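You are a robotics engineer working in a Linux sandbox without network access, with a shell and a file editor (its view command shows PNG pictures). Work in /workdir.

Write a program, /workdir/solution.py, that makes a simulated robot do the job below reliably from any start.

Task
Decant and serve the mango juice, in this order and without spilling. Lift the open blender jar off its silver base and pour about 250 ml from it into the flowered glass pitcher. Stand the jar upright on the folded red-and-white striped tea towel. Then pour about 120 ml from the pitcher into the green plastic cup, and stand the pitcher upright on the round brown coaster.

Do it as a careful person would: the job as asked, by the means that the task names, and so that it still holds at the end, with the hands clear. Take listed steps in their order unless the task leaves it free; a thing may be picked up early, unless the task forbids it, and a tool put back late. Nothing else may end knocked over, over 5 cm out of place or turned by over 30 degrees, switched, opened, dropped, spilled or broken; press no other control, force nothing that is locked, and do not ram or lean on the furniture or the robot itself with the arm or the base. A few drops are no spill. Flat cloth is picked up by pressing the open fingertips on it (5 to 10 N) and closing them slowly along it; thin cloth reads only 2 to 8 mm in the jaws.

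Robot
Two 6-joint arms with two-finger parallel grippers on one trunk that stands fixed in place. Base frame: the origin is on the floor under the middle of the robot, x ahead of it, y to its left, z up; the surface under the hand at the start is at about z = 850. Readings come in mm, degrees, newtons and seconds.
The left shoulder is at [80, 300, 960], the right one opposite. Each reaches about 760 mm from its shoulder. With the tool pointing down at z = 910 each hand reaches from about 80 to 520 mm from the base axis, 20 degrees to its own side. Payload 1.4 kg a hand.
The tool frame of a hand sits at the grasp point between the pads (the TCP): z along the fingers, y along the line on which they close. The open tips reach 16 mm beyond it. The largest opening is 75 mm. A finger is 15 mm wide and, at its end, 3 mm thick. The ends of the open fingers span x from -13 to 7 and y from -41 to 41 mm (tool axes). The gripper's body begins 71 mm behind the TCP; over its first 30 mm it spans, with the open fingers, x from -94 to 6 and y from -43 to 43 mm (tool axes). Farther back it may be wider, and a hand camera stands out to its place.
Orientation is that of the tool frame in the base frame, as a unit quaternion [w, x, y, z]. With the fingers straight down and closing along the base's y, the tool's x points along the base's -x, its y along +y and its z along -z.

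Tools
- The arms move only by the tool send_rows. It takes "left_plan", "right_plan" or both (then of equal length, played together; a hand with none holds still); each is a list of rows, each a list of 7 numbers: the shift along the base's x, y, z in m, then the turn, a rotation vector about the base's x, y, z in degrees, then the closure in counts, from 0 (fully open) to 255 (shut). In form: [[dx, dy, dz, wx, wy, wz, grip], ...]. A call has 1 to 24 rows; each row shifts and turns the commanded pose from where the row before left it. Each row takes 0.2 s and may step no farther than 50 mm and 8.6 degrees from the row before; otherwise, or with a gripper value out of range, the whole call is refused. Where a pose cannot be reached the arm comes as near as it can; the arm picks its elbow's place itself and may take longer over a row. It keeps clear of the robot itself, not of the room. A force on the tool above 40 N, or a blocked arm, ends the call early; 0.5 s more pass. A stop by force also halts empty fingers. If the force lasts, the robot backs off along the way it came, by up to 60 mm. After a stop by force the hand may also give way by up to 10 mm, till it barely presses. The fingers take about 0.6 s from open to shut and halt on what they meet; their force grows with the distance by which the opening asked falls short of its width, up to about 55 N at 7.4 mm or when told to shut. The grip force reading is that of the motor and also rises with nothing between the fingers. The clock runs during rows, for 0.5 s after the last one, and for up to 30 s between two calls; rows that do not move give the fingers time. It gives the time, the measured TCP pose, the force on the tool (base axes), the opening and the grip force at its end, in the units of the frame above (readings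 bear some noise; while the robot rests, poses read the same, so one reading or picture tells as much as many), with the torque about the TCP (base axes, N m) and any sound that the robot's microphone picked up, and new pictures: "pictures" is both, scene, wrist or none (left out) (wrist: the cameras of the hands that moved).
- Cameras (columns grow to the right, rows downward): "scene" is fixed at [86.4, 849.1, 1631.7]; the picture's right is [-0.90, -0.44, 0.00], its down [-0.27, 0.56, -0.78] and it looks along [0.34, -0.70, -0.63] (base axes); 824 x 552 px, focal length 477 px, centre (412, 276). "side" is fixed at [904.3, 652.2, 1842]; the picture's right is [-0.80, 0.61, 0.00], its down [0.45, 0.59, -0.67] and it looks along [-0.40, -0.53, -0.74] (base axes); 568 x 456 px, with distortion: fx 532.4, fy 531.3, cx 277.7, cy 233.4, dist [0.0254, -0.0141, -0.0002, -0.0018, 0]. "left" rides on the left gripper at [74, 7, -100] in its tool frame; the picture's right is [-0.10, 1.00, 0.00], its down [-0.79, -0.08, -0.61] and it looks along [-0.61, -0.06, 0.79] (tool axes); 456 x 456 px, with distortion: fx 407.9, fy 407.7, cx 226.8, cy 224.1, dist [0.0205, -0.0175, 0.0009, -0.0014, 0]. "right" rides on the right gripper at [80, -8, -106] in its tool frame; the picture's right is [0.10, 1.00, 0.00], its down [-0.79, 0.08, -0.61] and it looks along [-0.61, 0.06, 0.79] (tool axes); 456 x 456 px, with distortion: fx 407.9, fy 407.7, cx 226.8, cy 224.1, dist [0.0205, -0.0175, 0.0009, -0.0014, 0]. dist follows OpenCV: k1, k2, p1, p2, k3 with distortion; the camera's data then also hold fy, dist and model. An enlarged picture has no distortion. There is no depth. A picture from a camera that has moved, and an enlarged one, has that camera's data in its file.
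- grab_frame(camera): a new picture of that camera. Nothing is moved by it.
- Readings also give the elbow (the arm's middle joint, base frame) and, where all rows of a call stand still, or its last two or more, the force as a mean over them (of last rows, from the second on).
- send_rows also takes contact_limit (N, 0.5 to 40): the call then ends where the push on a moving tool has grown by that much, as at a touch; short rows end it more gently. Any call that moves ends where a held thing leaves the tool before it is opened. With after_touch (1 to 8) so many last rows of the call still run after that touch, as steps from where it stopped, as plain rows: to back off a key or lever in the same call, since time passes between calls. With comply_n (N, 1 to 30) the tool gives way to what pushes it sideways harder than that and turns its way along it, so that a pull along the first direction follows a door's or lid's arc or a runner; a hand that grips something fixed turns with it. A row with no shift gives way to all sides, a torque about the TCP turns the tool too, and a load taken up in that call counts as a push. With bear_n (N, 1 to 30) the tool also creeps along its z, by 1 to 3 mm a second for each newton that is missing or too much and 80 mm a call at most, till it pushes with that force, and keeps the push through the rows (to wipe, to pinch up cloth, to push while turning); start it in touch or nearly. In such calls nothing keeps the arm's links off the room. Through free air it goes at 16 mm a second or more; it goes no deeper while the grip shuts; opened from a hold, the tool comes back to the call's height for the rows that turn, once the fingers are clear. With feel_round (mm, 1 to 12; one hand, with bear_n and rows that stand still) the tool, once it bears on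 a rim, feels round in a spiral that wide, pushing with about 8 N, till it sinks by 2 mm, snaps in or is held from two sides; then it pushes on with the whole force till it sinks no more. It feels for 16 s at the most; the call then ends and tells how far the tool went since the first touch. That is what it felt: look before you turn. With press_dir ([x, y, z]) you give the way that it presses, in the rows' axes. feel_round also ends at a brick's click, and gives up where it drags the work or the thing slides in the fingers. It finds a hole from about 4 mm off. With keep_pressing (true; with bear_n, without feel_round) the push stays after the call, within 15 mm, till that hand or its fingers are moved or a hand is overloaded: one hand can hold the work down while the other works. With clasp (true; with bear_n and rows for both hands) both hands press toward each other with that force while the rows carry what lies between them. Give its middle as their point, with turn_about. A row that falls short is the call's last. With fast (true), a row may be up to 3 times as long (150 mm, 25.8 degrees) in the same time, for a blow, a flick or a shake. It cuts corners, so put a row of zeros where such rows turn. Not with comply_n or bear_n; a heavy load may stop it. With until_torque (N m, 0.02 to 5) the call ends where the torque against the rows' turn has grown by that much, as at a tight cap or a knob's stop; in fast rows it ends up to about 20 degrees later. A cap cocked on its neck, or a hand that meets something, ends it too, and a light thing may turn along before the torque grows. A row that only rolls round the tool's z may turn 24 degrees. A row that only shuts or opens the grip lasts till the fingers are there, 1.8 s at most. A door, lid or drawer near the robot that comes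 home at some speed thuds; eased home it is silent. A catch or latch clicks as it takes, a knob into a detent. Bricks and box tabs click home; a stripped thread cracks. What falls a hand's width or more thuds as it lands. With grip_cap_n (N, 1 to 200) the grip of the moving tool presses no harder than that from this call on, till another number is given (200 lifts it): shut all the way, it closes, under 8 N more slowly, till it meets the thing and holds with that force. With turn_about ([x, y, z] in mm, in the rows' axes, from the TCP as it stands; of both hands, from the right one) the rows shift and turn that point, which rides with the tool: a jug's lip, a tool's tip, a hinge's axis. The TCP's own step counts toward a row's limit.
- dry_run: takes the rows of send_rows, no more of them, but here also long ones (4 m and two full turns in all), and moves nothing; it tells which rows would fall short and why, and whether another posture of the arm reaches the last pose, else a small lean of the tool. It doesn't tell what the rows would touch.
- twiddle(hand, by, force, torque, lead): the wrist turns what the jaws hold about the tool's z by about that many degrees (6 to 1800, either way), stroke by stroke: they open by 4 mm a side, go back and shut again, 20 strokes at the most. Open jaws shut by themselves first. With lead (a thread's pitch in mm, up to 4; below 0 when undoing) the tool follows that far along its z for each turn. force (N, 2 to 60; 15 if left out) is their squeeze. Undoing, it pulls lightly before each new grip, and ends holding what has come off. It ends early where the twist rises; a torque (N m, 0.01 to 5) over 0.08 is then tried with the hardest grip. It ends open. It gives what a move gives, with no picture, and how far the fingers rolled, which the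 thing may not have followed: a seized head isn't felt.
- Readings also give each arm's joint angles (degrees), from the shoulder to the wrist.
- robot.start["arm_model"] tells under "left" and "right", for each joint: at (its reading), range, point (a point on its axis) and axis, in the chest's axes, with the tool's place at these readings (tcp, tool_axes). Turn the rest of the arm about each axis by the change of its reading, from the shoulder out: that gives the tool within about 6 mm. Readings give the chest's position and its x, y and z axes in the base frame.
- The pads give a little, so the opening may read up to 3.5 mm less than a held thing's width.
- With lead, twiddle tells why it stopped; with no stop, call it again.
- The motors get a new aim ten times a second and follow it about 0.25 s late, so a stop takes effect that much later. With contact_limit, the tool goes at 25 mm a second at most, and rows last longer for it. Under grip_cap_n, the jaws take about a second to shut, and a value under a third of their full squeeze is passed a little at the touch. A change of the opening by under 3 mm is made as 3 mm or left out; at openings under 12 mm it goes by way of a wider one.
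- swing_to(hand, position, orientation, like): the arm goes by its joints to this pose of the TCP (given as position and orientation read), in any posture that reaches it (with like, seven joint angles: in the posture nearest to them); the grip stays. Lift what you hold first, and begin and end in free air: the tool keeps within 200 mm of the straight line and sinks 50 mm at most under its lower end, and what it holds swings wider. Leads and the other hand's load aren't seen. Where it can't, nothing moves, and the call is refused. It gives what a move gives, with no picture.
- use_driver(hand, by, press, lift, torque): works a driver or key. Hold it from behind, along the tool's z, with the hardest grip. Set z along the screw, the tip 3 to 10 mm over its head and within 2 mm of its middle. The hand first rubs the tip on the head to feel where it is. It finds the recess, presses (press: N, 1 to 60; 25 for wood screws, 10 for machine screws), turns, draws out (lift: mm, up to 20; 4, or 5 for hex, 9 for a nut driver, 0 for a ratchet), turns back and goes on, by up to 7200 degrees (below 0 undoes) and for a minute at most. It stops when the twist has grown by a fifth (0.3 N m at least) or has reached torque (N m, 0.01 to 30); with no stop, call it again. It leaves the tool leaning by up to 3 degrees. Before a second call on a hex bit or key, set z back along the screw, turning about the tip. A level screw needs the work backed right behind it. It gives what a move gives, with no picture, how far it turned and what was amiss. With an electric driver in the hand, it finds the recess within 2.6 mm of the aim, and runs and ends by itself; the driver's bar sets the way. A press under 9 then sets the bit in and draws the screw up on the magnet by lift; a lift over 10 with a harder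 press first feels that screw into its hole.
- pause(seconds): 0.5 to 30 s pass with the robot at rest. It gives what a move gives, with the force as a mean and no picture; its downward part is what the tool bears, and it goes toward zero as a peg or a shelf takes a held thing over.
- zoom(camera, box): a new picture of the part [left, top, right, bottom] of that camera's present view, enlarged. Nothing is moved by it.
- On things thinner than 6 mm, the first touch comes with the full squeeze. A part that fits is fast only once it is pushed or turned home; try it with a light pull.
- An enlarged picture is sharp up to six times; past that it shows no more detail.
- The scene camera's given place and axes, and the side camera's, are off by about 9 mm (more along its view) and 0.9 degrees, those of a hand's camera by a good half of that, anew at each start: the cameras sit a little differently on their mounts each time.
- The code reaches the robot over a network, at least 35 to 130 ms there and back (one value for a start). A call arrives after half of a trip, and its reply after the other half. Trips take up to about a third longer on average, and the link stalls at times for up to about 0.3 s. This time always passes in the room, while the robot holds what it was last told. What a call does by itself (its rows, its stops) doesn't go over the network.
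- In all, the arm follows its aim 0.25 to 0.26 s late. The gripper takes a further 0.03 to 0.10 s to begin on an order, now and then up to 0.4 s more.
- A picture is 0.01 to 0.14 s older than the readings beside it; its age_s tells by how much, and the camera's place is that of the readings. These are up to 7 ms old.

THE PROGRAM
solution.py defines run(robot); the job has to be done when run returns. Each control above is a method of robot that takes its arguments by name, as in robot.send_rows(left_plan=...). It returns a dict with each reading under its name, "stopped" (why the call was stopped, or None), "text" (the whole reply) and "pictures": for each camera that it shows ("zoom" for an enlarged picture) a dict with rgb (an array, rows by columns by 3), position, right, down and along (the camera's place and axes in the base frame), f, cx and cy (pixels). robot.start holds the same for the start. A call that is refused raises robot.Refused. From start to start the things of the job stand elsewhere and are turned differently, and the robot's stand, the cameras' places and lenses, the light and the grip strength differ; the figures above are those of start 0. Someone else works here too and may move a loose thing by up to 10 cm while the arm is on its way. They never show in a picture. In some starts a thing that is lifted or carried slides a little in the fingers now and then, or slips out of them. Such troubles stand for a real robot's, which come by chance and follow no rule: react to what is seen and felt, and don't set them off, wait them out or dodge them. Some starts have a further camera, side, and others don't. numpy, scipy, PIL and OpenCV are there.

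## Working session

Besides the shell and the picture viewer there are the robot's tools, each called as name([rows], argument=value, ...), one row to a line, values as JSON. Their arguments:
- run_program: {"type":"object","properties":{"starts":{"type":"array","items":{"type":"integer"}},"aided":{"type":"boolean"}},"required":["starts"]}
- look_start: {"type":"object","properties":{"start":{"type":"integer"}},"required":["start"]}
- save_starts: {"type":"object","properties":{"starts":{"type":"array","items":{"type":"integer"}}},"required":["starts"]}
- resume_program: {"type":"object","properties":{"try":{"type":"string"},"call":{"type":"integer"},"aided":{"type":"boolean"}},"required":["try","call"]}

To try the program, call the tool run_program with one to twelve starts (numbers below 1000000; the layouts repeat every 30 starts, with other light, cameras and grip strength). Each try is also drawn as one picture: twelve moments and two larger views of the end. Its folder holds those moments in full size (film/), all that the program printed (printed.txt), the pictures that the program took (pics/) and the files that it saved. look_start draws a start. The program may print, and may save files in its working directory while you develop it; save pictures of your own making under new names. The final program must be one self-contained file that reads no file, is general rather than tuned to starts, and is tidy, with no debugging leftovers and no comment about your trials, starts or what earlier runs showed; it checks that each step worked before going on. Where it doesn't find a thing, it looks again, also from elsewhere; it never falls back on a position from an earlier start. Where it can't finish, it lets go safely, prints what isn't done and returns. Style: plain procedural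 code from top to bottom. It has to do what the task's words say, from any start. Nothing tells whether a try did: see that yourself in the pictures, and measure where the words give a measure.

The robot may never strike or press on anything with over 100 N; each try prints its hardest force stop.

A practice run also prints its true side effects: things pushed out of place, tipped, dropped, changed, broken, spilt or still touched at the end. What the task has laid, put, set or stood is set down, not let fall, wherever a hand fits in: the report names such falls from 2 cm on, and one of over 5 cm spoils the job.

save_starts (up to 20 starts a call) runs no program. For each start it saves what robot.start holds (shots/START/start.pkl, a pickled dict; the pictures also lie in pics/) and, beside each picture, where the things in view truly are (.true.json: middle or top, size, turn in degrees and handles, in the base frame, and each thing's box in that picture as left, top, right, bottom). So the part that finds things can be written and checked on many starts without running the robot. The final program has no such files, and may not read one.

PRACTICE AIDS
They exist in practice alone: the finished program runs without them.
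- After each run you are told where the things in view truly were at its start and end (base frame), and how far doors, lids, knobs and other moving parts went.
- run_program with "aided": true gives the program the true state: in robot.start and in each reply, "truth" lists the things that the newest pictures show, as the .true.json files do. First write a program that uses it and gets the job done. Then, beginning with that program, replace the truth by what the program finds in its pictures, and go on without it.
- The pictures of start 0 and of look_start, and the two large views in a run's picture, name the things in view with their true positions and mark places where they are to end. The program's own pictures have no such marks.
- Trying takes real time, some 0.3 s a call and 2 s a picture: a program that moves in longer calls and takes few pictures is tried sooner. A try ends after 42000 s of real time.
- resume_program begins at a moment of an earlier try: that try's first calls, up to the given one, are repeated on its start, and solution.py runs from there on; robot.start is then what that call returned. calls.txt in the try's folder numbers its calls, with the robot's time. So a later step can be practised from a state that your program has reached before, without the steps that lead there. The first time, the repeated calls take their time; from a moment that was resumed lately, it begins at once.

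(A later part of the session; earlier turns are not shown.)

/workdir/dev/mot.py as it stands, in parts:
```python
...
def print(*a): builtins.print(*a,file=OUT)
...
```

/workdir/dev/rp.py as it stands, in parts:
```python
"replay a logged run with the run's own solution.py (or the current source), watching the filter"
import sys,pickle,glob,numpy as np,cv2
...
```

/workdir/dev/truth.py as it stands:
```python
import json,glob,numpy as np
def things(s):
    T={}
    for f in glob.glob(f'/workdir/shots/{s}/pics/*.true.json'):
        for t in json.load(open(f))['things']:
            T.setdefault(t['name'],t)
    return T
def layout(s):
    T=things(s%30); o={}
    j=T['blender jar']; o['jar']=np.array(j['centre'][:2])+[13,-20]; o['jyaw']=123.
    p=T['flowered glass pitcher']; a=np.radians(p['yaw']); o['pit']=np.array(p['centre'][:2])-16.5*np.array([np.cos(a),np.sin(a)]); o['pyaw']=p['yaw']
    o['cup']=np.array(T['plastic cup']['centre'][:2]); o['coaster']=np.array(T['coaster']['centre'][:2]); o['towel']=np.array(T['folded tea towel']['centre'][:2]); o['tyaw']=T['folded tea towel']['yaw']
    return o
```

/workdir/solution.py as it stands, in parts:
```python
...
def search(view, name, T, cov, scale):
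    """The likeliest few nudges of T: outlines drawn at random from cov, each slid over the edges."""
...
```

```bash
cd /workdir; sed -n 250,500p src/g_see.py; cat dev/fake.py | head -120
```

```text
        best.append(np.argmax(apart))
        apart &= size(marks - marks[best[-1]]).mean(-1) > 2 * cell
    return found[best]


def refine(view, name, T, cov, scale, d, tree):
    """Pull the outline of the pose nudge(T, d) onto the edges."""
    for reach in scale * np.array([4, 3, 3, 2, 2, 1.5, 1.2, 1]):
        points, pixels, angles, seen = drawn(view, name, nudge(T, d))
        seen[seen] = ~view["covered"][tuple(pixels[seen].astype(int).T[::-1])]
        points, pixels, angles = points[seen], pixels[seen], angles[seen]
        distance, nearest = tree.query(edge_keys(pixels, angles, 5 * scale))
        off = ((view["edges"][0][nearest] - pixels) * np.stack([np.cos(angles), np.sin(angles)], -1)).sum(-1)
        weight = np.exp(-0.25 * (distance / (reach + scale)) ** 2 - 0.15 * (off / reach) ** 2)
        weight *= np.sqrt(TRUST) / max(reach / 2, scale)
        J = slopes(view, nudge(T, d), points, angles) * weight[:, None]
        rhs = off * weight + J @ d
        d = np.linalg.solve(J.T @ J + inv(cov), J.T @ rhs)
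    return dict(d=d, J=J, rhs=rhs, pixels=pixels, angles=angles)


def match(view, name, T, cov):
    """The best fit round the pose T in the camera's frame: its score, nudge d and equations J d = rhs."""
    points, _, _, seen = drawn(view, name, T)
    scale = view["f"] / np.median(points[seen, 2] if seen.any() else np.maximum(points[:, 2], 200))
    fits = [dict(score=0.0, share=0.0, points=0)]
    if len(view["edges"][1]) > 20:
        fine = max(scale, 1.0) * (2 if name.startswith("towel") else 1)     # cloth keeps no exact shape
        tree, maps = cKDTree(edge_keys(*view["edges"], 5 * fine)), evidence(view, fine)
        fits = [refine(view, name, T, cov, fine, d, tree) for d in search(view, name, T, cov, scale)]
        for fit in fits:
            support = maps[cells_of(fit["pixels"], fit["angles"], fine)]
            fit.update(score=TRUST * support.sum() - 0.5 * fit["d"] @ inv(cov) @ fit["d"],
                       share=(support > 0).sum() / max(len(support), 20), points=len(support))
    return max(fits, key=lambda fit: fit["score"])


# ---------------------------------------------------------------- finding and following the things

SEEN, SURE = 4.0, 10.0      # scores of a fit near the expected place, and of one away from it
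MODEL_ERROR = spread(0.7, 0.35)
SLIDE = ([12, 3, 12], [4, 9, 4])        # how far a vessel may shift and turn in the jaws, in the tool's axes
# Farther, it swings about the jaws' closing line and about the handle; the doubt round each such pose.
SWINGS = np.array([(-22, -25), (-14, -14), (-26, 0), (-13, 0), (0, 0), (13, 0), (26, 0),
                   (14, 14), (22, 21), (28, 38), (36, 55), (38, 72), (42, 88)])
SWING = ([10, 4, 10], [9, 6, 5])
WORKTOP = np.array([[280, -800], [860, 700]])       # where things are looked for


def fit_to(view, name, shape, more=0.0):
    """Fit a shape where a thing is believed to be, with more doubt about that."""
    T, H = seen_from(view["camera"] + " camera", name)
    middle = carry(T, [[0, 0, HEIGHT.get(shape.split()[0], 0) / 2]])[0]
    noise = MODEL_ERROR * (16 if shape.startswith("towel") else 1)
    if view["old"] and view["camera"] in HANDS:         # the joints' offsets were not quite the same then
        noise = noise + H[:, block(view["camera"])] * (0.3 * OFFSET_SPREAD) ** 2 @ H[:, block(view["camera"])].T
    cov = H @ S["cov"] @ H.T + H[:, block(name)] @ (more * np.ones((6, 6))) @ H[:, block(name)].T + noise
    if middle[2] < 50 or (not np.any(more) and drawn(view, shape, T)[3].sum() < 15):
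        return dict(score=0.0, share=0.0, points=0)
    return dict(match(prepared(view, shape.split()[0], middle[2]), shape, T, cov), H=H, noise=noise)


def take_fit(fit):
    """Update what is known by a fit if that is good enough; gives its score, else 0."""
    if fit["score"] < SEEN or fit["points"] < 15:
        return 0.0
    Q, R = np.linalg.qr(fit["J"])
    correct(R @ fit["H"], Q.T @ fit["rhs"], np.eye(6) + R @ fit["noise"] @ R.T)
    return fit["score"]


def check_fingers(hand):
    """Learn from its open fingers how a hand's camera sits on its mount."""
    fit = fit_to(snap(hand), hand, "fingers")
    if fit["share"] > 0.6:
        take_fit(fit)


def on_plane(view, pixels, z):
    """Where the rays through the pixels meet the height z."""
    C = located(view["camera"] + " camera")
    rays = np.c_[(pixels - [view["cx"], view["cy"]]) / view["f"], np.ones(len(pixels))] @ C[:3, :3].T
    return place(C) + rays * (z - C[2, 3]) / np.minimum(rays[:, 2:], -0.01)


def leads(view, name, area, foot):
    """Places in the area where a picture suggests a thing, by its colour or else by its outline."""
    C = located(view["camera"] + " camera")
    spots = np.stack(grid(*[np.arange(low, high, 30.0) for low, high in area.T], [foot]), -1)
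    middle = HEIGHT[name] * (0.23 if name == "jar" else 0.5)
    local = carry(inv(C), spots + middle * UP)
    pixels = project(view, local)
    keep = (local[:, 2] > 150) & (pixels > 0).all(-1) & (pixels < view["size"]).all(-1)
    if not keep.any():
        return []
    depth = np.median(local[keep, 2])
    scale = view["f"] / depth
    if name in COLOUR:
        _, _, stats, centres = cv2.connectedComponentsWithStats(coloured(view, name, scale))
        areas = stats[1:, cv2.CC_STAT_AREA] / scale ** 2
        pixels = centres[1:][np.argsort(-areas)[:np.count_nonzero(areas > 900)]]
    else:
        cell = max(2.5 * scale, 1.5)
        scores = slid(prepared(view, name, depth), name + " body", inv(C) @ upright(spots[keep], 0), cell)
        order = np.argsort(-scores.max(1))[:np.count_nonzero(scores.max(1) > 3)]
        pixels = (pixels[keep] + cell * SLIDES[scores.argmax(1)])[order]
    places = []
    for point in on_plane(view, pixels, foot + middle) - middle * UP:
        inside = (point[:2] > area[0]).all() and (point[:2] < area[1]).all()
        if inside and all(size(point - other) > 40 for other in places):
            places.append(point)
    return places[:6 if name != "pitcher" else 2]


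def through(views):
    """Go through earlier pictures, each with the arms as they were then."""
    now = S["read"]
    for view in views:
        S["read"], view["old"] = view["read"], view["read"] is not now
        yield view
    S["read"] = now


def candidates(name, views, area, foot):
    """Each (score, place) at which the pictures show a thing of this kind, the best first."""
    sightings, groups = [], []
    for view in through(views):
        for point in leads(view, name, area, foot):
            believe("trial", upright(point, 0), standing_spread(15, 25 if name == "towel" else 1))
            fit = fit_to(view, "trial", name + " body")
            if fit["score"] > SEEN:
                dx = S["cov"] @ fit["H"].T @ np.linalg.solve(fit["H"] @ S["cov"] @ fit["H"].T + fit["noise"], fit["d"])
                sightings.append((fit["score"], *place(located("trial", dx))))
    sightings = np.array(sorted(sightings, reverse=True)).reshape(-1, 4)
    while len(sightings):
        near = size(sightings[:, 1:] - sightings[0, 1:]) < 50
        scores = sightings[near, 0]
        groups.append((scores.max() + 0.5 * (scores - SEEN).sum(), np.average(sightings[near, 1:], 0, scores)))
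        sightings = sightings[~near]
    return sorted(groups, key=lambda group: -group[0])


def unsettle(camera):
    """Doubt where a camera is."""
    if camera in HANDS:
        doubt(camera, np.diag((0.3 * OFFSET_SPREAD) ** 2))
    else:
        doubt(camera + " camera", spread(5, 0.45))


def pin(name, point, views):
    """Take a thing to stand near a point, and refine that by the pictures, the clearest first."""
    believe(name, upright(point, 0), standing_spread(18, 25 if name == "towel" else 1))
    S["found"] += [] if name in S["found"] else [name]
    shape = name.split()[0] + " body"
    alone = np.array([fit_to(view, name, shape)["score"] for view in through(views)])
    order = np.argsort(-alone)[:np.count_nonzero(alone > 0)]
    for view, score in zip(through([views[k] for k in order]), alone[order]):
        fit = fit_to(view, name, shape)
        if score > 1.4 * SURE and fit["score"] < score - 8:         # this camera disagrees with the others
            unsettle(view["camera"])
            fit = fit_to(view, name, shape)
        take_fit(fit)


def find_handle(name, views, expected=None):
    """Turn a standing vessel to where the pictures show its handle; tells whether that is clear."""
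    yaws = np.arange(0, 360, 3.0)
    votes = np.zeros(len(yaws))
    if expected is not None:
        votes += SURE * (np.cos(np.radians(yaws + yaw_of(located(name)) - expected)) > 0.97)
    for view in through(views):
        T = seen_from(view["camera"] + " camera", name)[0]
        if drawn(view, name, T)[3].sum() > 100:
            depth = carry(T, [100 * UP])[0, 2]
            scores = slid(prepared(view, name, depth), name, T @ turn("z", yaws), max(1.5 * view["f"] / depth, 1.2))
            votes += scores[:, size(SLIDES) < 1.5].max(1)
    best = yaws[np.argmax(votes)]
    S["pose"][name] = S["pose"][name] @ turn("z", best)
    doubt(name, standing_spread(1, 6))
    for view in through(views):
        take_fit(fit_to(view, name, name))
    return votes.max() - votes[abs((yaws - best + 180) % 360 - 180) > 25].max() > SURE


def find_again(name, views):
    """Look for a standing thing round the place where it was; tells whether it is there."""
    before = located(name)
    found = candidates(name, views, place(before)[:2] + np.array([[-150], [150]]), before[2, 3])
    if not found or found[0][0] < 1.4 * SURE:
        return False
    pin(name, found[0][1], views)
    if name in HANDLE:
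        find_handle(name, views, yaw_of(before))
    return True


def find_in_jaws(name, views, least):
    """Look for a held vessel that has swung far round in the jaws; tells whether it scores the least there."""
    grasp, (tipped, turned) = S[S["parent"][name]]["grasp"], SWINGS.T
    poses = (shift(7 * np.minimum(abs(turned) / 30, 1), 0, -DEPTH[name]) @ turn("y", tipped)
             @ turn("x", turned * np.sign(grasp[1, 2])) @ shift(z=DEPTH[name]) @ inv(grasp))
    before, scores = S["pose"][name], []
    for pose in poses:
        S["pose"][name] = pose
        scores.append([fit_to(view, name, name, grip_spread(name, *SWING))["score"] for view in views])
    totals = np.maximum(scores, 0).sum(-1)
    S["pose"][name] = poses[np.argmax(totals)] if totals.max() > least else before
    if totals.max() > least:
        doubt(name, grip_spread(name, *SWING))
        for k in np.argsort(scores[np.argmax(totals)])[::-1]:
            take_fit(fit_to(views[k], name, name))
    return totals.max() > least


def recognised(name, views):
    """Follow a thing in the pictures, also if it has slid in the jaws or has been moved."""
    held, scores = S["parent"][name], []
    for view in views:
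        fit = fit_to(view, name, name)
        if fit["share"] < 0.8 or fit["score"] < SURE:
            more = grip_spread(name, *SLIDE) if held else standing_spread(50, 20)
            other = fit_to(view, name, name, more)
            if held and other["score"] > max(fit["score"] + 3, SEEN if view["camera"] == held else SURE):
                doubt(name, more)
                fit = other
            elif not held and other["score"] > max(fit["score"] + 6, SURE) and find_again(name, views):
                return True
        scores.append(max(fit["score"], -SURE) if held else fit["score"])
        take_fit(fit)
    if held:
        return sum(scores) > SURE or find_in_jaws(name, views, max(sum(scores), 0) + SURE) or sum(scores) > SEEN
    return max(scores) > SEEN or find_again(name, views)


def look(cameras, *names):
    """Take a picture of the things with each camera; gives those of them that were seen."""
    views = pictures(cameras, *names)
    return [name for name in names if views and recognised(name, views)]
"kinematic stand-in for the robot, to shake out the planning"
import sys,pickle,json,glob,os; sys.path.insert(0,'/workdir/dev')
for f in sorted(glob.glob('/workdir/src/[a-h]_*.py')): exec(compile(open(f).read(),f,'exec'))
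from truth import things
class Fake:
    class Refused(Exception): pass
    def __init__(s,k):
        s.start=pickle.load(open(f'/workdir/shots/{k}/start.pkl','rb')); s.T=things(k); s.t=0; D['T']=s.T
    def reply(s):
        r={'stopped':None,'time_s':s.t}
        for h in HANDS:
            T=tool_at(h,S[h]['aim']); q=Rotation.from_matrix(T[:3,:3]).as_quat()
            r.update({h+'_position':place(T),h+'_orientation':[q[3],*q[:3]],h+'_gripper_width':max(S[h]['opening'],12),h+'_grip_force':50,h+'_joint angles':np.insert(S[h]['aim'],2,0)})
        return r
    def send_rows(s,**k):
        rows=k.get('left_plan') or k['right_plan']; s.t+=.2*len(rows)+.5
        return s.reply()
    def pause(s,seconds): s.t+=seconds; return s.reply()
    def zoom(s,camera,box): return dict(pictures={'zoom':dict(rgb=np.zeros((4,4,3),np.uint8))})
def check_fingers(h): pass
def recognised(n,v): return True
def fit_to(*a): return dict(score=0,points=0)
def juice_in(n,v):
    if n=='cup' and 'LO' not in D['v']:
        D['v']+=' LO'
        for c,l in S['lens'].items():
            if c!=S['parent']['pitcher']: D['v']+=f" {c[:2]}{level_in(dict(l,camera=c,widths={h:S[h]['width'] for h in HANDS}),n)[2]:.0f}"
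    return [(S['juice'][n],8)] if n!='cup' or os.environ.get('CUP','1')=='1' else []
def true(n): return pose_of_truth(n,D['T'][NAMES[n]])
def candidates(n,v,a,z):
    if n=='glass': return [(20,np.r_[place(true('jar'))[:2]+d,850]) for d in [(-155,-330),(-165,-450),(-150,-570),(-140,-700)]]
    return [(50,place(true(n)))]
def find_handle(n,v): S['pose'][n]=true(n); return True
exec(open('/workdir/dev/dbg.py').read()); D['replay']=True
@wrap
def w_send(f,h,P,L):
    n,g=holding(h); st=[x.name for x in traceback.extract_stack() if x.name in globals() and x.name[:2]!='w_']
    A=standing('towel','coaster','blender' if n=='jar' else '')
    if 'blender' not in S['found']: A={m:true(m) for m in('jar','pitcher','cup')}
    fr=room(h,np.array(P),A,n,g,NO_LOAD,other_arm(h)).min()
    if fr<0 and not {'reach_grasp','grip_and_lift','let_go'}&set(st): D['v']+=f"\n   tight {h} {fr:.1f} {joint_room(h,P).min():.1f} { {k:round(float(gap(*moving_balls(h,np.array(P),n,g),{k:T}).min())) for k,T in A.items()} } arm {ball_gap(*moving_balls(h,np.array(P),n,g),*other_arm(h)).min():.0f} {room(h,np.array(P),A,n,g,NO_LOAD,other_arm(h)).round()} {st[-6:-1]}"
    if np.abs(np.diff(np.vstack([S[h]['aim'],P]),axis=0)).max()>15: D['v']+=f"\n   jump {h} {st[-6:-1]}"
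    f(h,P,L)
@wrap
def w_move_to_look(f,h,P,e,d,b,avoid=None):
    r=f(h,P,e,d,b,avoid); C=located(h+' camera'); ray=P.mean(0)-place(C)
    if avoid or not r: D['v']+=f" | {h[0]} {r and ''}v{in_sight(h,C,P,b).mean():.2f} el{np.degrees(np.arcsin(-unit(ray)[2])):.0f} d{size(ray):.0f}"
    return r
@wrap
def w_route(f,h,g):
    try: return f(h,g)
    except GiveUp:
        n,gr=holding(h); Q=np.stack([S[h]['aim'],g]); D['v']+=f"\n  route fail {h} {room(h,Q,standing(),n,gr,NO_LOAD,other_arm(h)).round(1)} {headroom(h,Q).round(1)} {place(located(h)).round()} {place(tool_at(h,g)).round()} {[x.name for x in traceback.extract_stack() if x.name in globals() and x.name[:2]!='w_'][-4:]}"; raise
@wrap
def w_check_hold(f,h):
    sw=os.environ.get('SWING'); st=[x.name for x in traceback.extract_stack()]
    if sw:
        name,where,tipped,turned=sw.split(','); tipped,turned=float(tipped),float(turned)
        if S[h]['holds']==name and where in st and 'SW' not in D['v'] and not by_rim(S[h]['grasp']):
            D['v']+=' SW'; g=S[h]['grasp']
            S['pose'][name]=shift(7*min(abs(turned)/30,1),0,-DEPTH[name])@turn('y',tipped)@turn('x',turned*np.sign(g[1,2]))@shift(z=DEPTH[name])@inv(g)
    return f(h)
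@wrap
def w_let_go(f,h,spot,share):
    n=S[h]['holds']; t=tilt_of(located(n)); f(h,spot,share)
    if share: D['v']+=f" [down {n} share {share:.2f} tilt {t:.0f} off {size(place(located(n))-spot):.0f}]"
def job(k):
    D.update(v='',log=[],out=io.StringIO(),calls=0,pics=0); run(Fake(k)); o=D['out'].getvalue().splitlines()
    print(k,D['v'],[l.split(']')[1].strip() for l in o if '<' in l] or '','shift',sum('> shift' in l for l in o),o[-1].split('{')[0],flush=True)
if __name__=='__main__':
    from multiprocessing import Pool
    with Pool(2) as p: p.map(job,list(map(int,sys.argv[1:])),1)
```

```bash
cd /workdir; export OMP_NUM_THREADS=1; cat > mkfinal.sh <<'EOF'
#!/bin/bash
cd /workdir; python - <<'PY'
import glob,re
s='\n\n'.join(open(f).read().strip('\n')+'\n' for f in sorted(glob.glob('src/[a-h]_*.py')))
open('solution.py','w').write(re.sub(r'\n{4,}','\n\n\n',s))
PY
EOF
chmod +x mkfinal.sh; ./mkfinal.sh; python - <<'EOF'
import ast,re,collections
s=open('/workdir/solution.py').read(); t=ast.parse(s)
uses=collections.Counter(n.id for n in ast.walk(t) if isinstance(n,ast.Name) and isinstance(n.ctx,ast.Load))
names=[n.name for n in t.body if isinstance(n,(ast.FunctionDef,ast.ClassDef))]+[x.id for n in t.body if isinstance(n,ast.Assign) for tt in n.targets for x in ast.walk(tt) if isinstance(x,ast.Name)]
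print('unused',[n for n in names if not uses[n]]); print('dups',[n for n,c in collections.Counter(names).items() if c>1])
for f in t.body:
    if isinstance(f,ast.FunctionDef):
        st={n.id for n in ast.walk(f) if isinstance(n,ast.Name) and isinstance(n.ctx,ast.Store)}|{a.arg for a in f.args.args}
        ld={n.id for n in ast.walk(f) if isinstance(n,ast.Name) and isinstance(n.ctx,ast.Load)}
        if st-ld-{'_'}: print(f.name,'unused local',st-ld-{'_'})
        if st&set(names): print(f.name,'shadows',st&set(names))
print(len(s.splitlines()),'lines; long:',[(k+1,len(l)) for k,l in enumerate(s.splitlines()) if len(l)>120])
print([l for l in s.splitlines() if re.search(r'start \d|trial[s]? show|run \d|truth|debug|open\(',l)])
EOF
ls shots | tr '\n' ' '; timeout 560 python dev/fake.py $(seq 0 29) 2>&1 | cut -c1-220 | sort -n
```

```text
unused ['level_of', 'run']
dups []
arm_balls shadows {'along'}
kept_at shadows {'circle'}
take_readings shadows {'moved'}
hidden shadows {'along'}
circle shadows {'begin'}
2162 lines; long: [(1055, 125), (1091, 134), (1116, 123), (1200, 123), (1267, 121), (1656, 122)]
[]
0 1 10 11 12 13 14 15 16 17 18 19 2 20 21 22 23 24 25 26 27 28 29 3 4 5 6 7 8 9 0  | r v0.99 el22 d530 | r v0.99 el25 d504 | l v1.00 el55 d459 LO sc62 le3 si39 | l v1.00 el24 d386  shift 1 [349 t348] cpu 10 real 11 pics 205 
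The cup got about 114 ml, and the pitcher stands on the coaster.
The cup got about 114 ml, and the pitcher stands on the coaster.
The cup got about 114 ml, and the pitcher stands on the coaster.
The cup got about 114 ml, and the pitcher stands on the coaster.
The cup got about 114 ml, and the pitcher stands on the coaster.
The cup got about 114 ml, and the pitcher stands on the coaster.
The cup got about 114 ml, and the pitcher stands on the coaster.
The cup got about 114 ml, and the pitcher stands on the coaster.
The cup got about 114 ml, and the pitcher stands on the coaster.
The cup got about 114 ml, and the pitcher stands on the coaster.
The cup got about 114 ml, and the pitcher stands on the coaster.
The cup got about 114 ml, and the pitcher stands on the coaster.
The cup got about 114 ml, and the pitcher stands on the coaster.
The cup got about 114 ml, and the pitcher stands on the coaster.
The cup got about 114 ml, and the pitcher stands on the coaster.
The cup got about 114 ml, and the pitcher stands on the coaster.
The cup got about 114 ml, and the pitcher stands on the coaster.
The cup got about 114 ml, and the pitcher stands on the coaster.
The cup got about 114 ml, and the pitcher stands on the coaster.
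The cup got about 114 ml, and the pitcher stands on the coaster.
The cup got about 114 ml, and the pitcher stands on the coaster.
The cup got about 114 ml, and the pitcher stands on the coaster.
The cup got about 114 ml, and the pitcher stands on the coaster.
The cup got about 114 ml, and the pitcher stands on the coaster.
The cup got about 114 ml, and the pitcher stands on the coaster.
The cup got about 114 ml, and the pitcher stands on the coaster.
The cup got about 114 ml, and the pitcher stands on the coaster.
The cup got about 114 ml, and the pitcher stands on the coaster.
The cup got about 114 ml, and the pitcher stands on the coaster.
The cup got about 114 ml, and the pitcher stands on the coaster.
The pitcher got about 259 ml, and the jar stands on the towel.
The pitcher got about 259 ml, and the jar stands on the towel.
The pitcher got about 259 ml, and the jar stands on the towel.
The pitcher got about 259 ml, and the jar stands on the towel.
The pitcher got about 259 ml, and the jar stands on the towel.
The pitcher got about 259 ml, and the jar stands on the towel.
The pitcher got about 259 ml, and the jar stands on the towel.
The pitcher got about 259 ml, and the jar stands on the towel.
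The pitcher got about 259 ml, and the jar stands on the towel.
The pitcher got about 259 ml, and the jar stands on the towel.
The pitcher got about 259 ml, and the jar stands on the towel.
The pitcher got about 259 ml, and the jar stands on the towel.
The pitcher got about 259 ml, and the jar stands on the towel.
The pitcher got about 259 ml, and the jar stands on the towel.
The pitcher got about 259 ml, and the jar stands on the towel.
The pitcher got about 259 ml, and the jar stands on the towel.
The pitcher got about 259 ml, and the jar stands on the towel.
The pitcher got about 259 ml, and the jar stands on the towel.
The pitcher got about 259 ml, and the jar stands on the towel.
The pitcher got about 259 ml, and the jar stands on the towel.
The pitcher got about 259 ml, and the jar stands on the towel.
The pitcher got about 259 ml, and the jar stands on the towel.
The pitcher got about 259 ml, and the jar stands on the towel.
The pitcher got about 259 ml, and the jar stands on the towel.
The pitcher got about 259 ml, and the jar stands on the towel.
The pitcher got about 259 ml, and the jar stands on the towel.
The pitcher got about 259 ml, and the jar stands on the towel.
The pitcher got about 259 ml, and the jar stands on the towel.
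The pitcher got about 259 ml, and the jar stands on the towel.
The pitcher got about 259 ml, and the jar stands on the towel.
1  | l v0.96 el22 d511 | l v0.88 el25 d383 | l v1.00 el36 d506 LO sc80 le48 si56 | l v1.00 el25 d391  shift 1 [352 t357] cpu 11 real 11 pics 204 
2  | r v0.99 el22 d539 | r v1.00 el25 d524 | l v0.97 el26 d403 LO sc80 le65 si3 | l v0.97 el19 d393  shift 0 [295 t307] cpu 10 real 11 pics 177 
3  | r v0.98 el22 d514 | r v0.96 el25 d460 | r v0.98 el61 d465 LO sc33 ri3 si38 | r v1.00 el25 d405  shift 0 [294 t309] cpu 9 real 10 pics 174 
4  | r v0.99 el22 d486 | r v0.96 el24 d477 | l v1.00 el62 d428 LO sc40 le3 si40 | l v1.00 el27 d369  shift 0 [307 t315] cpu 9 real 11 pics 183 
5  | r v0.94 el22 d443 | r v0.99 el24 d457 | r v1.00 el63 d432 LO sc3 ri3 si27 | r v1.00 el25 d413  shift 0 [303 t312] cpu 9 real 10 pics 180 
6  | r v0.99 el22 d481 | r v0.96 el25 d519 | r v1.00 el61 d392 LO sc29 ri3 si3 | r v1.00 el25 d432  shift 1 [347 t343] cpu 10 real 11 pics 204 
7  | r v0.98 el22 d491 | r v0.99 el25 d514 | r v1.00 el62 d385 LO sc52 ri3 si24 | r v1.00 el25 d406  shift 1 [345 t341] cpu 10 real 11 pics 204 
8  | l v0.94 el22 d497 | l v0.87 el24 d363 | l v0.91 el28 d537 LO sc3 le64 si80 | l v0.99 el18 d400  shift 1 [345 t329] cpu 11 real 11 pics 204 
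9  | r v0.99 el22 d495 | r v1.00 el26 d483 | r v1.00 el61 d376 LO sc40 ri3 si48 | r v1.00 el25 d423  shift 1 [349 t345] cpu 10 real 11 pics 204 
10  | r v0.98 el21 d477 | r v1.00 el25 d497 | r v1.00 el62 d428 LO sc80 ri3 si72 | r v1.00 el25 d428  shift 0 [302 t312] cpu 10 real 10 pics 180 
11  | r v0.99 el22 d531 | r v1.00 el25 d457 | l v1.00 el54 d396 LO sc13 le3 si42 | l v1.00 el25 d385  shift 1 [349 t357] cpu 12 real 12 pics 204 
12  | r v0.98 el22 d481 | r v0.97 el26 d471 | r v1.00 el61 d366 LO sc3 ri3 si80 | r v1.00 el25 d465  shift 0 [301 t308] cpu 10 real 10 pics 180 
13  | r v0.99 el22 d523 | r v1.00 el25 d461 | r v1.00 el60 d408 LO sc80 ri3 si63 | r v1.00 el25 d395  shift 1 [340 t346] cpu 11 real 11 pics 198 
14  | r v0.99 el22 d491 | r v1.00 el25 d484 | r v0.99 el62 d356 LO sc50 ri3 si46 | r v1.00 el25 d403  shift 1 [349 t361] cpu 11 real 11 pics 204 
15  | r v0.99 el22 d569 | r v0.97 el25 d497 | r v1.00 el62 d442 LO sc62 ri3 si3 | r v1.00 el25 d399  shift 0 [303 t309] cpu 9 real 9 pics 180 
16  | r v0.98 el22 d561 | r v1.00 el25 d503 | l v1.00 el61 d410 LO sc14 le3 si20 | l v1.00 el26 d369  shift 1 [353 t340] cpu 10 real 10 pics 208 
17  | r v0.98 el22 d539 | r v1.00 el23 d512 | r v1.00 el60 d397 LO sc80 ri3 si56 | r v1.00 el25 d426  shift 1 [346 t357] cpu 10 real 10 pics 200 
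18  | r v0.99 el23 d495 | r v1.00 el25 d493 | l v1.00 el61 d434 LO sc50 le3 si27 | l v1.00 el24 d387  shift 1 [355 t360] cpu 11 real 11 pics 208 
19  | r v0.99 el21 d465 | r v1.00 el25 d500 | r v1.00 el62 d365 LO sc15 ri3 si8 | r v1.00 el25 d433  shift 1 [347 t332] cpu 10 real 11 pics 204 
20  | r v0.99 el22 d520 | r v0.96 el25 d511 | l v1.00 el45 d377 LO sc16 le26 si80 | l v1.00 el24 d329  shift 1 [348 t337] cpu 11 real 11 pics 204 
21  | r v0.98 el22 d507 | r v1.00 el25 d499 | r v0.96 el53 d404 LO sc64 ri3 si3 | r v1.00 el25 d416  shift 0 [298 t310] cpu 10 real 10 pics 177 
22  | l v0.94 el22 d513 | l v0.79 el13 d355 | l v0.98 el29 d488 LO sc3 le62 si47 | l v0.95 el25 d358  shift 0 [303 t314] cpu 11 real 14 pics 180 
23  | l v0.94 el22 d520 | l Falsev0.00 el46 d346 | r v0.96 el40 d378 LO sc3 ri36 si24 | r v1.00 el25 d344  shift 1 [336 t337] cpu 12 real 13 pics 196 
24  | r v0.98 el22 d548 | r v1.00 el26 d481 | r v1.00 el52 d436 LO sc41 ri7 si16 | r v1.00 el25 d403  shift 0 [304 t316] cpu 10 real 10 pics 179 
25  | r v0.99 el23 d513 | r v0.96 el25 d472 | l v1.00 el60 d451 LO sc45 le3 si63 | l v1.00 el25 d349  shift 0 [304 t307] cpu 8 real 9 pics 183 
26  | r v0.99 el23 d516 | r v0.97 el25 d540 | r v1.00 el62 d419 LO sc54 ri3 si52 | r v1.00 el25 d396  shift 1 [348 t347] cpu 10 real 11 pics 204 
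27  | r v0.98 el22 d549 | r v0.99 el26 d464 | r v0.72 el18 d487 LO sc15 ri77 si32 | r v0.97 el18 d418  shift 0 [303 t305] cpu 9 real 9 pics 183 
28  | r v0.99 el22 d506 | r v0.99 el25 d476 | l v1.00 el62 d396 LO sc56 le3 si54 | l v1.00 el25 d378  shift 1 [354 t356] cpu 12 real 12 pics 206 
29  | l v0.91 el22 d529 | l v0.95 el25 d425 | l v1.00 el31 d517 LO sc3 le58 si36 | l v1.00 el25 d425  shift 1 [352 t348] cpu 12 real 13 pics 208 
```

```bash
cd /workdir && ls && ls src dev && wc -l solution.py src/* && grep -n "level_of" src/* && awk 'length>120{print FILENAME": "FNR": "length}' src/[a-h]*
```

```text
__pycache__
dev
mk.sh
mk2.sh
mkfinal.sh
mont.py
pics
pr.sh
runs
shots
solution.py
src
src_026
src_028
start0
tab.py
v
dev:
armerr.py
armerr2.py
base.py
blocked.py
calib.py
col.py
dbg.py
ds.py
e1.py
e2.py
e3.py
e4.py
e5.py
e6.py
e7.py
ed.py
exp_head.py
f2.py
fake.py
fing.py
fing2.py
fingfit.py
fit.py
fitall.py
fric.py
inhand.py
jl.py
kin.py
lay.py
levs.py
lg.py
mot.py
mv.py
pulses.py
reach1.py
reach2.py
replay.py
resume.py
rows96.py
rp.py
rp_show.py
shape.py
show.py
side.py
src_013
st.py
stiff.py
stub.py
stub2.py
t_b.py
t_c.py
t_d.py
t_e.py
t_edge.py
t_geo.py
t_plan.py
t_survey.py
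t_sw2.py
t_swing.py
t_towel.py
track.py
truth.py
ts.sh
vis.py
x_blk.py
x_blk2.py
x_blk3.py
x_grip.py
x_serve.py
x_tmp.py
xv.sh

src:
a_geo.py
b_shapes.py
c_know.py
d_move.py
e_plan.py
f_view.py
g_see.py
g_tell.py
h_task.py
  2162 solution.py
   208 src/a_geo.py
   131 src/b_shapes.py
   131 src/c_know.py
   135 src/d_move.py
   303 src/e_plan.py
   122 src/f_view.py
   488 src/g_see.py
    52 src/g_tell.py
   594 src/h_task.py
  4326 total
src/b_shapes.py:64:def level_of(name, volume):
src/g_see.py: 27: 125
src/g_see.py: 63: 134
src/g_see.py: 88: 123
src/g_see.py: 172: 123
src/g_see.py: 239: 121
src/h_task.py: 88: 122
```

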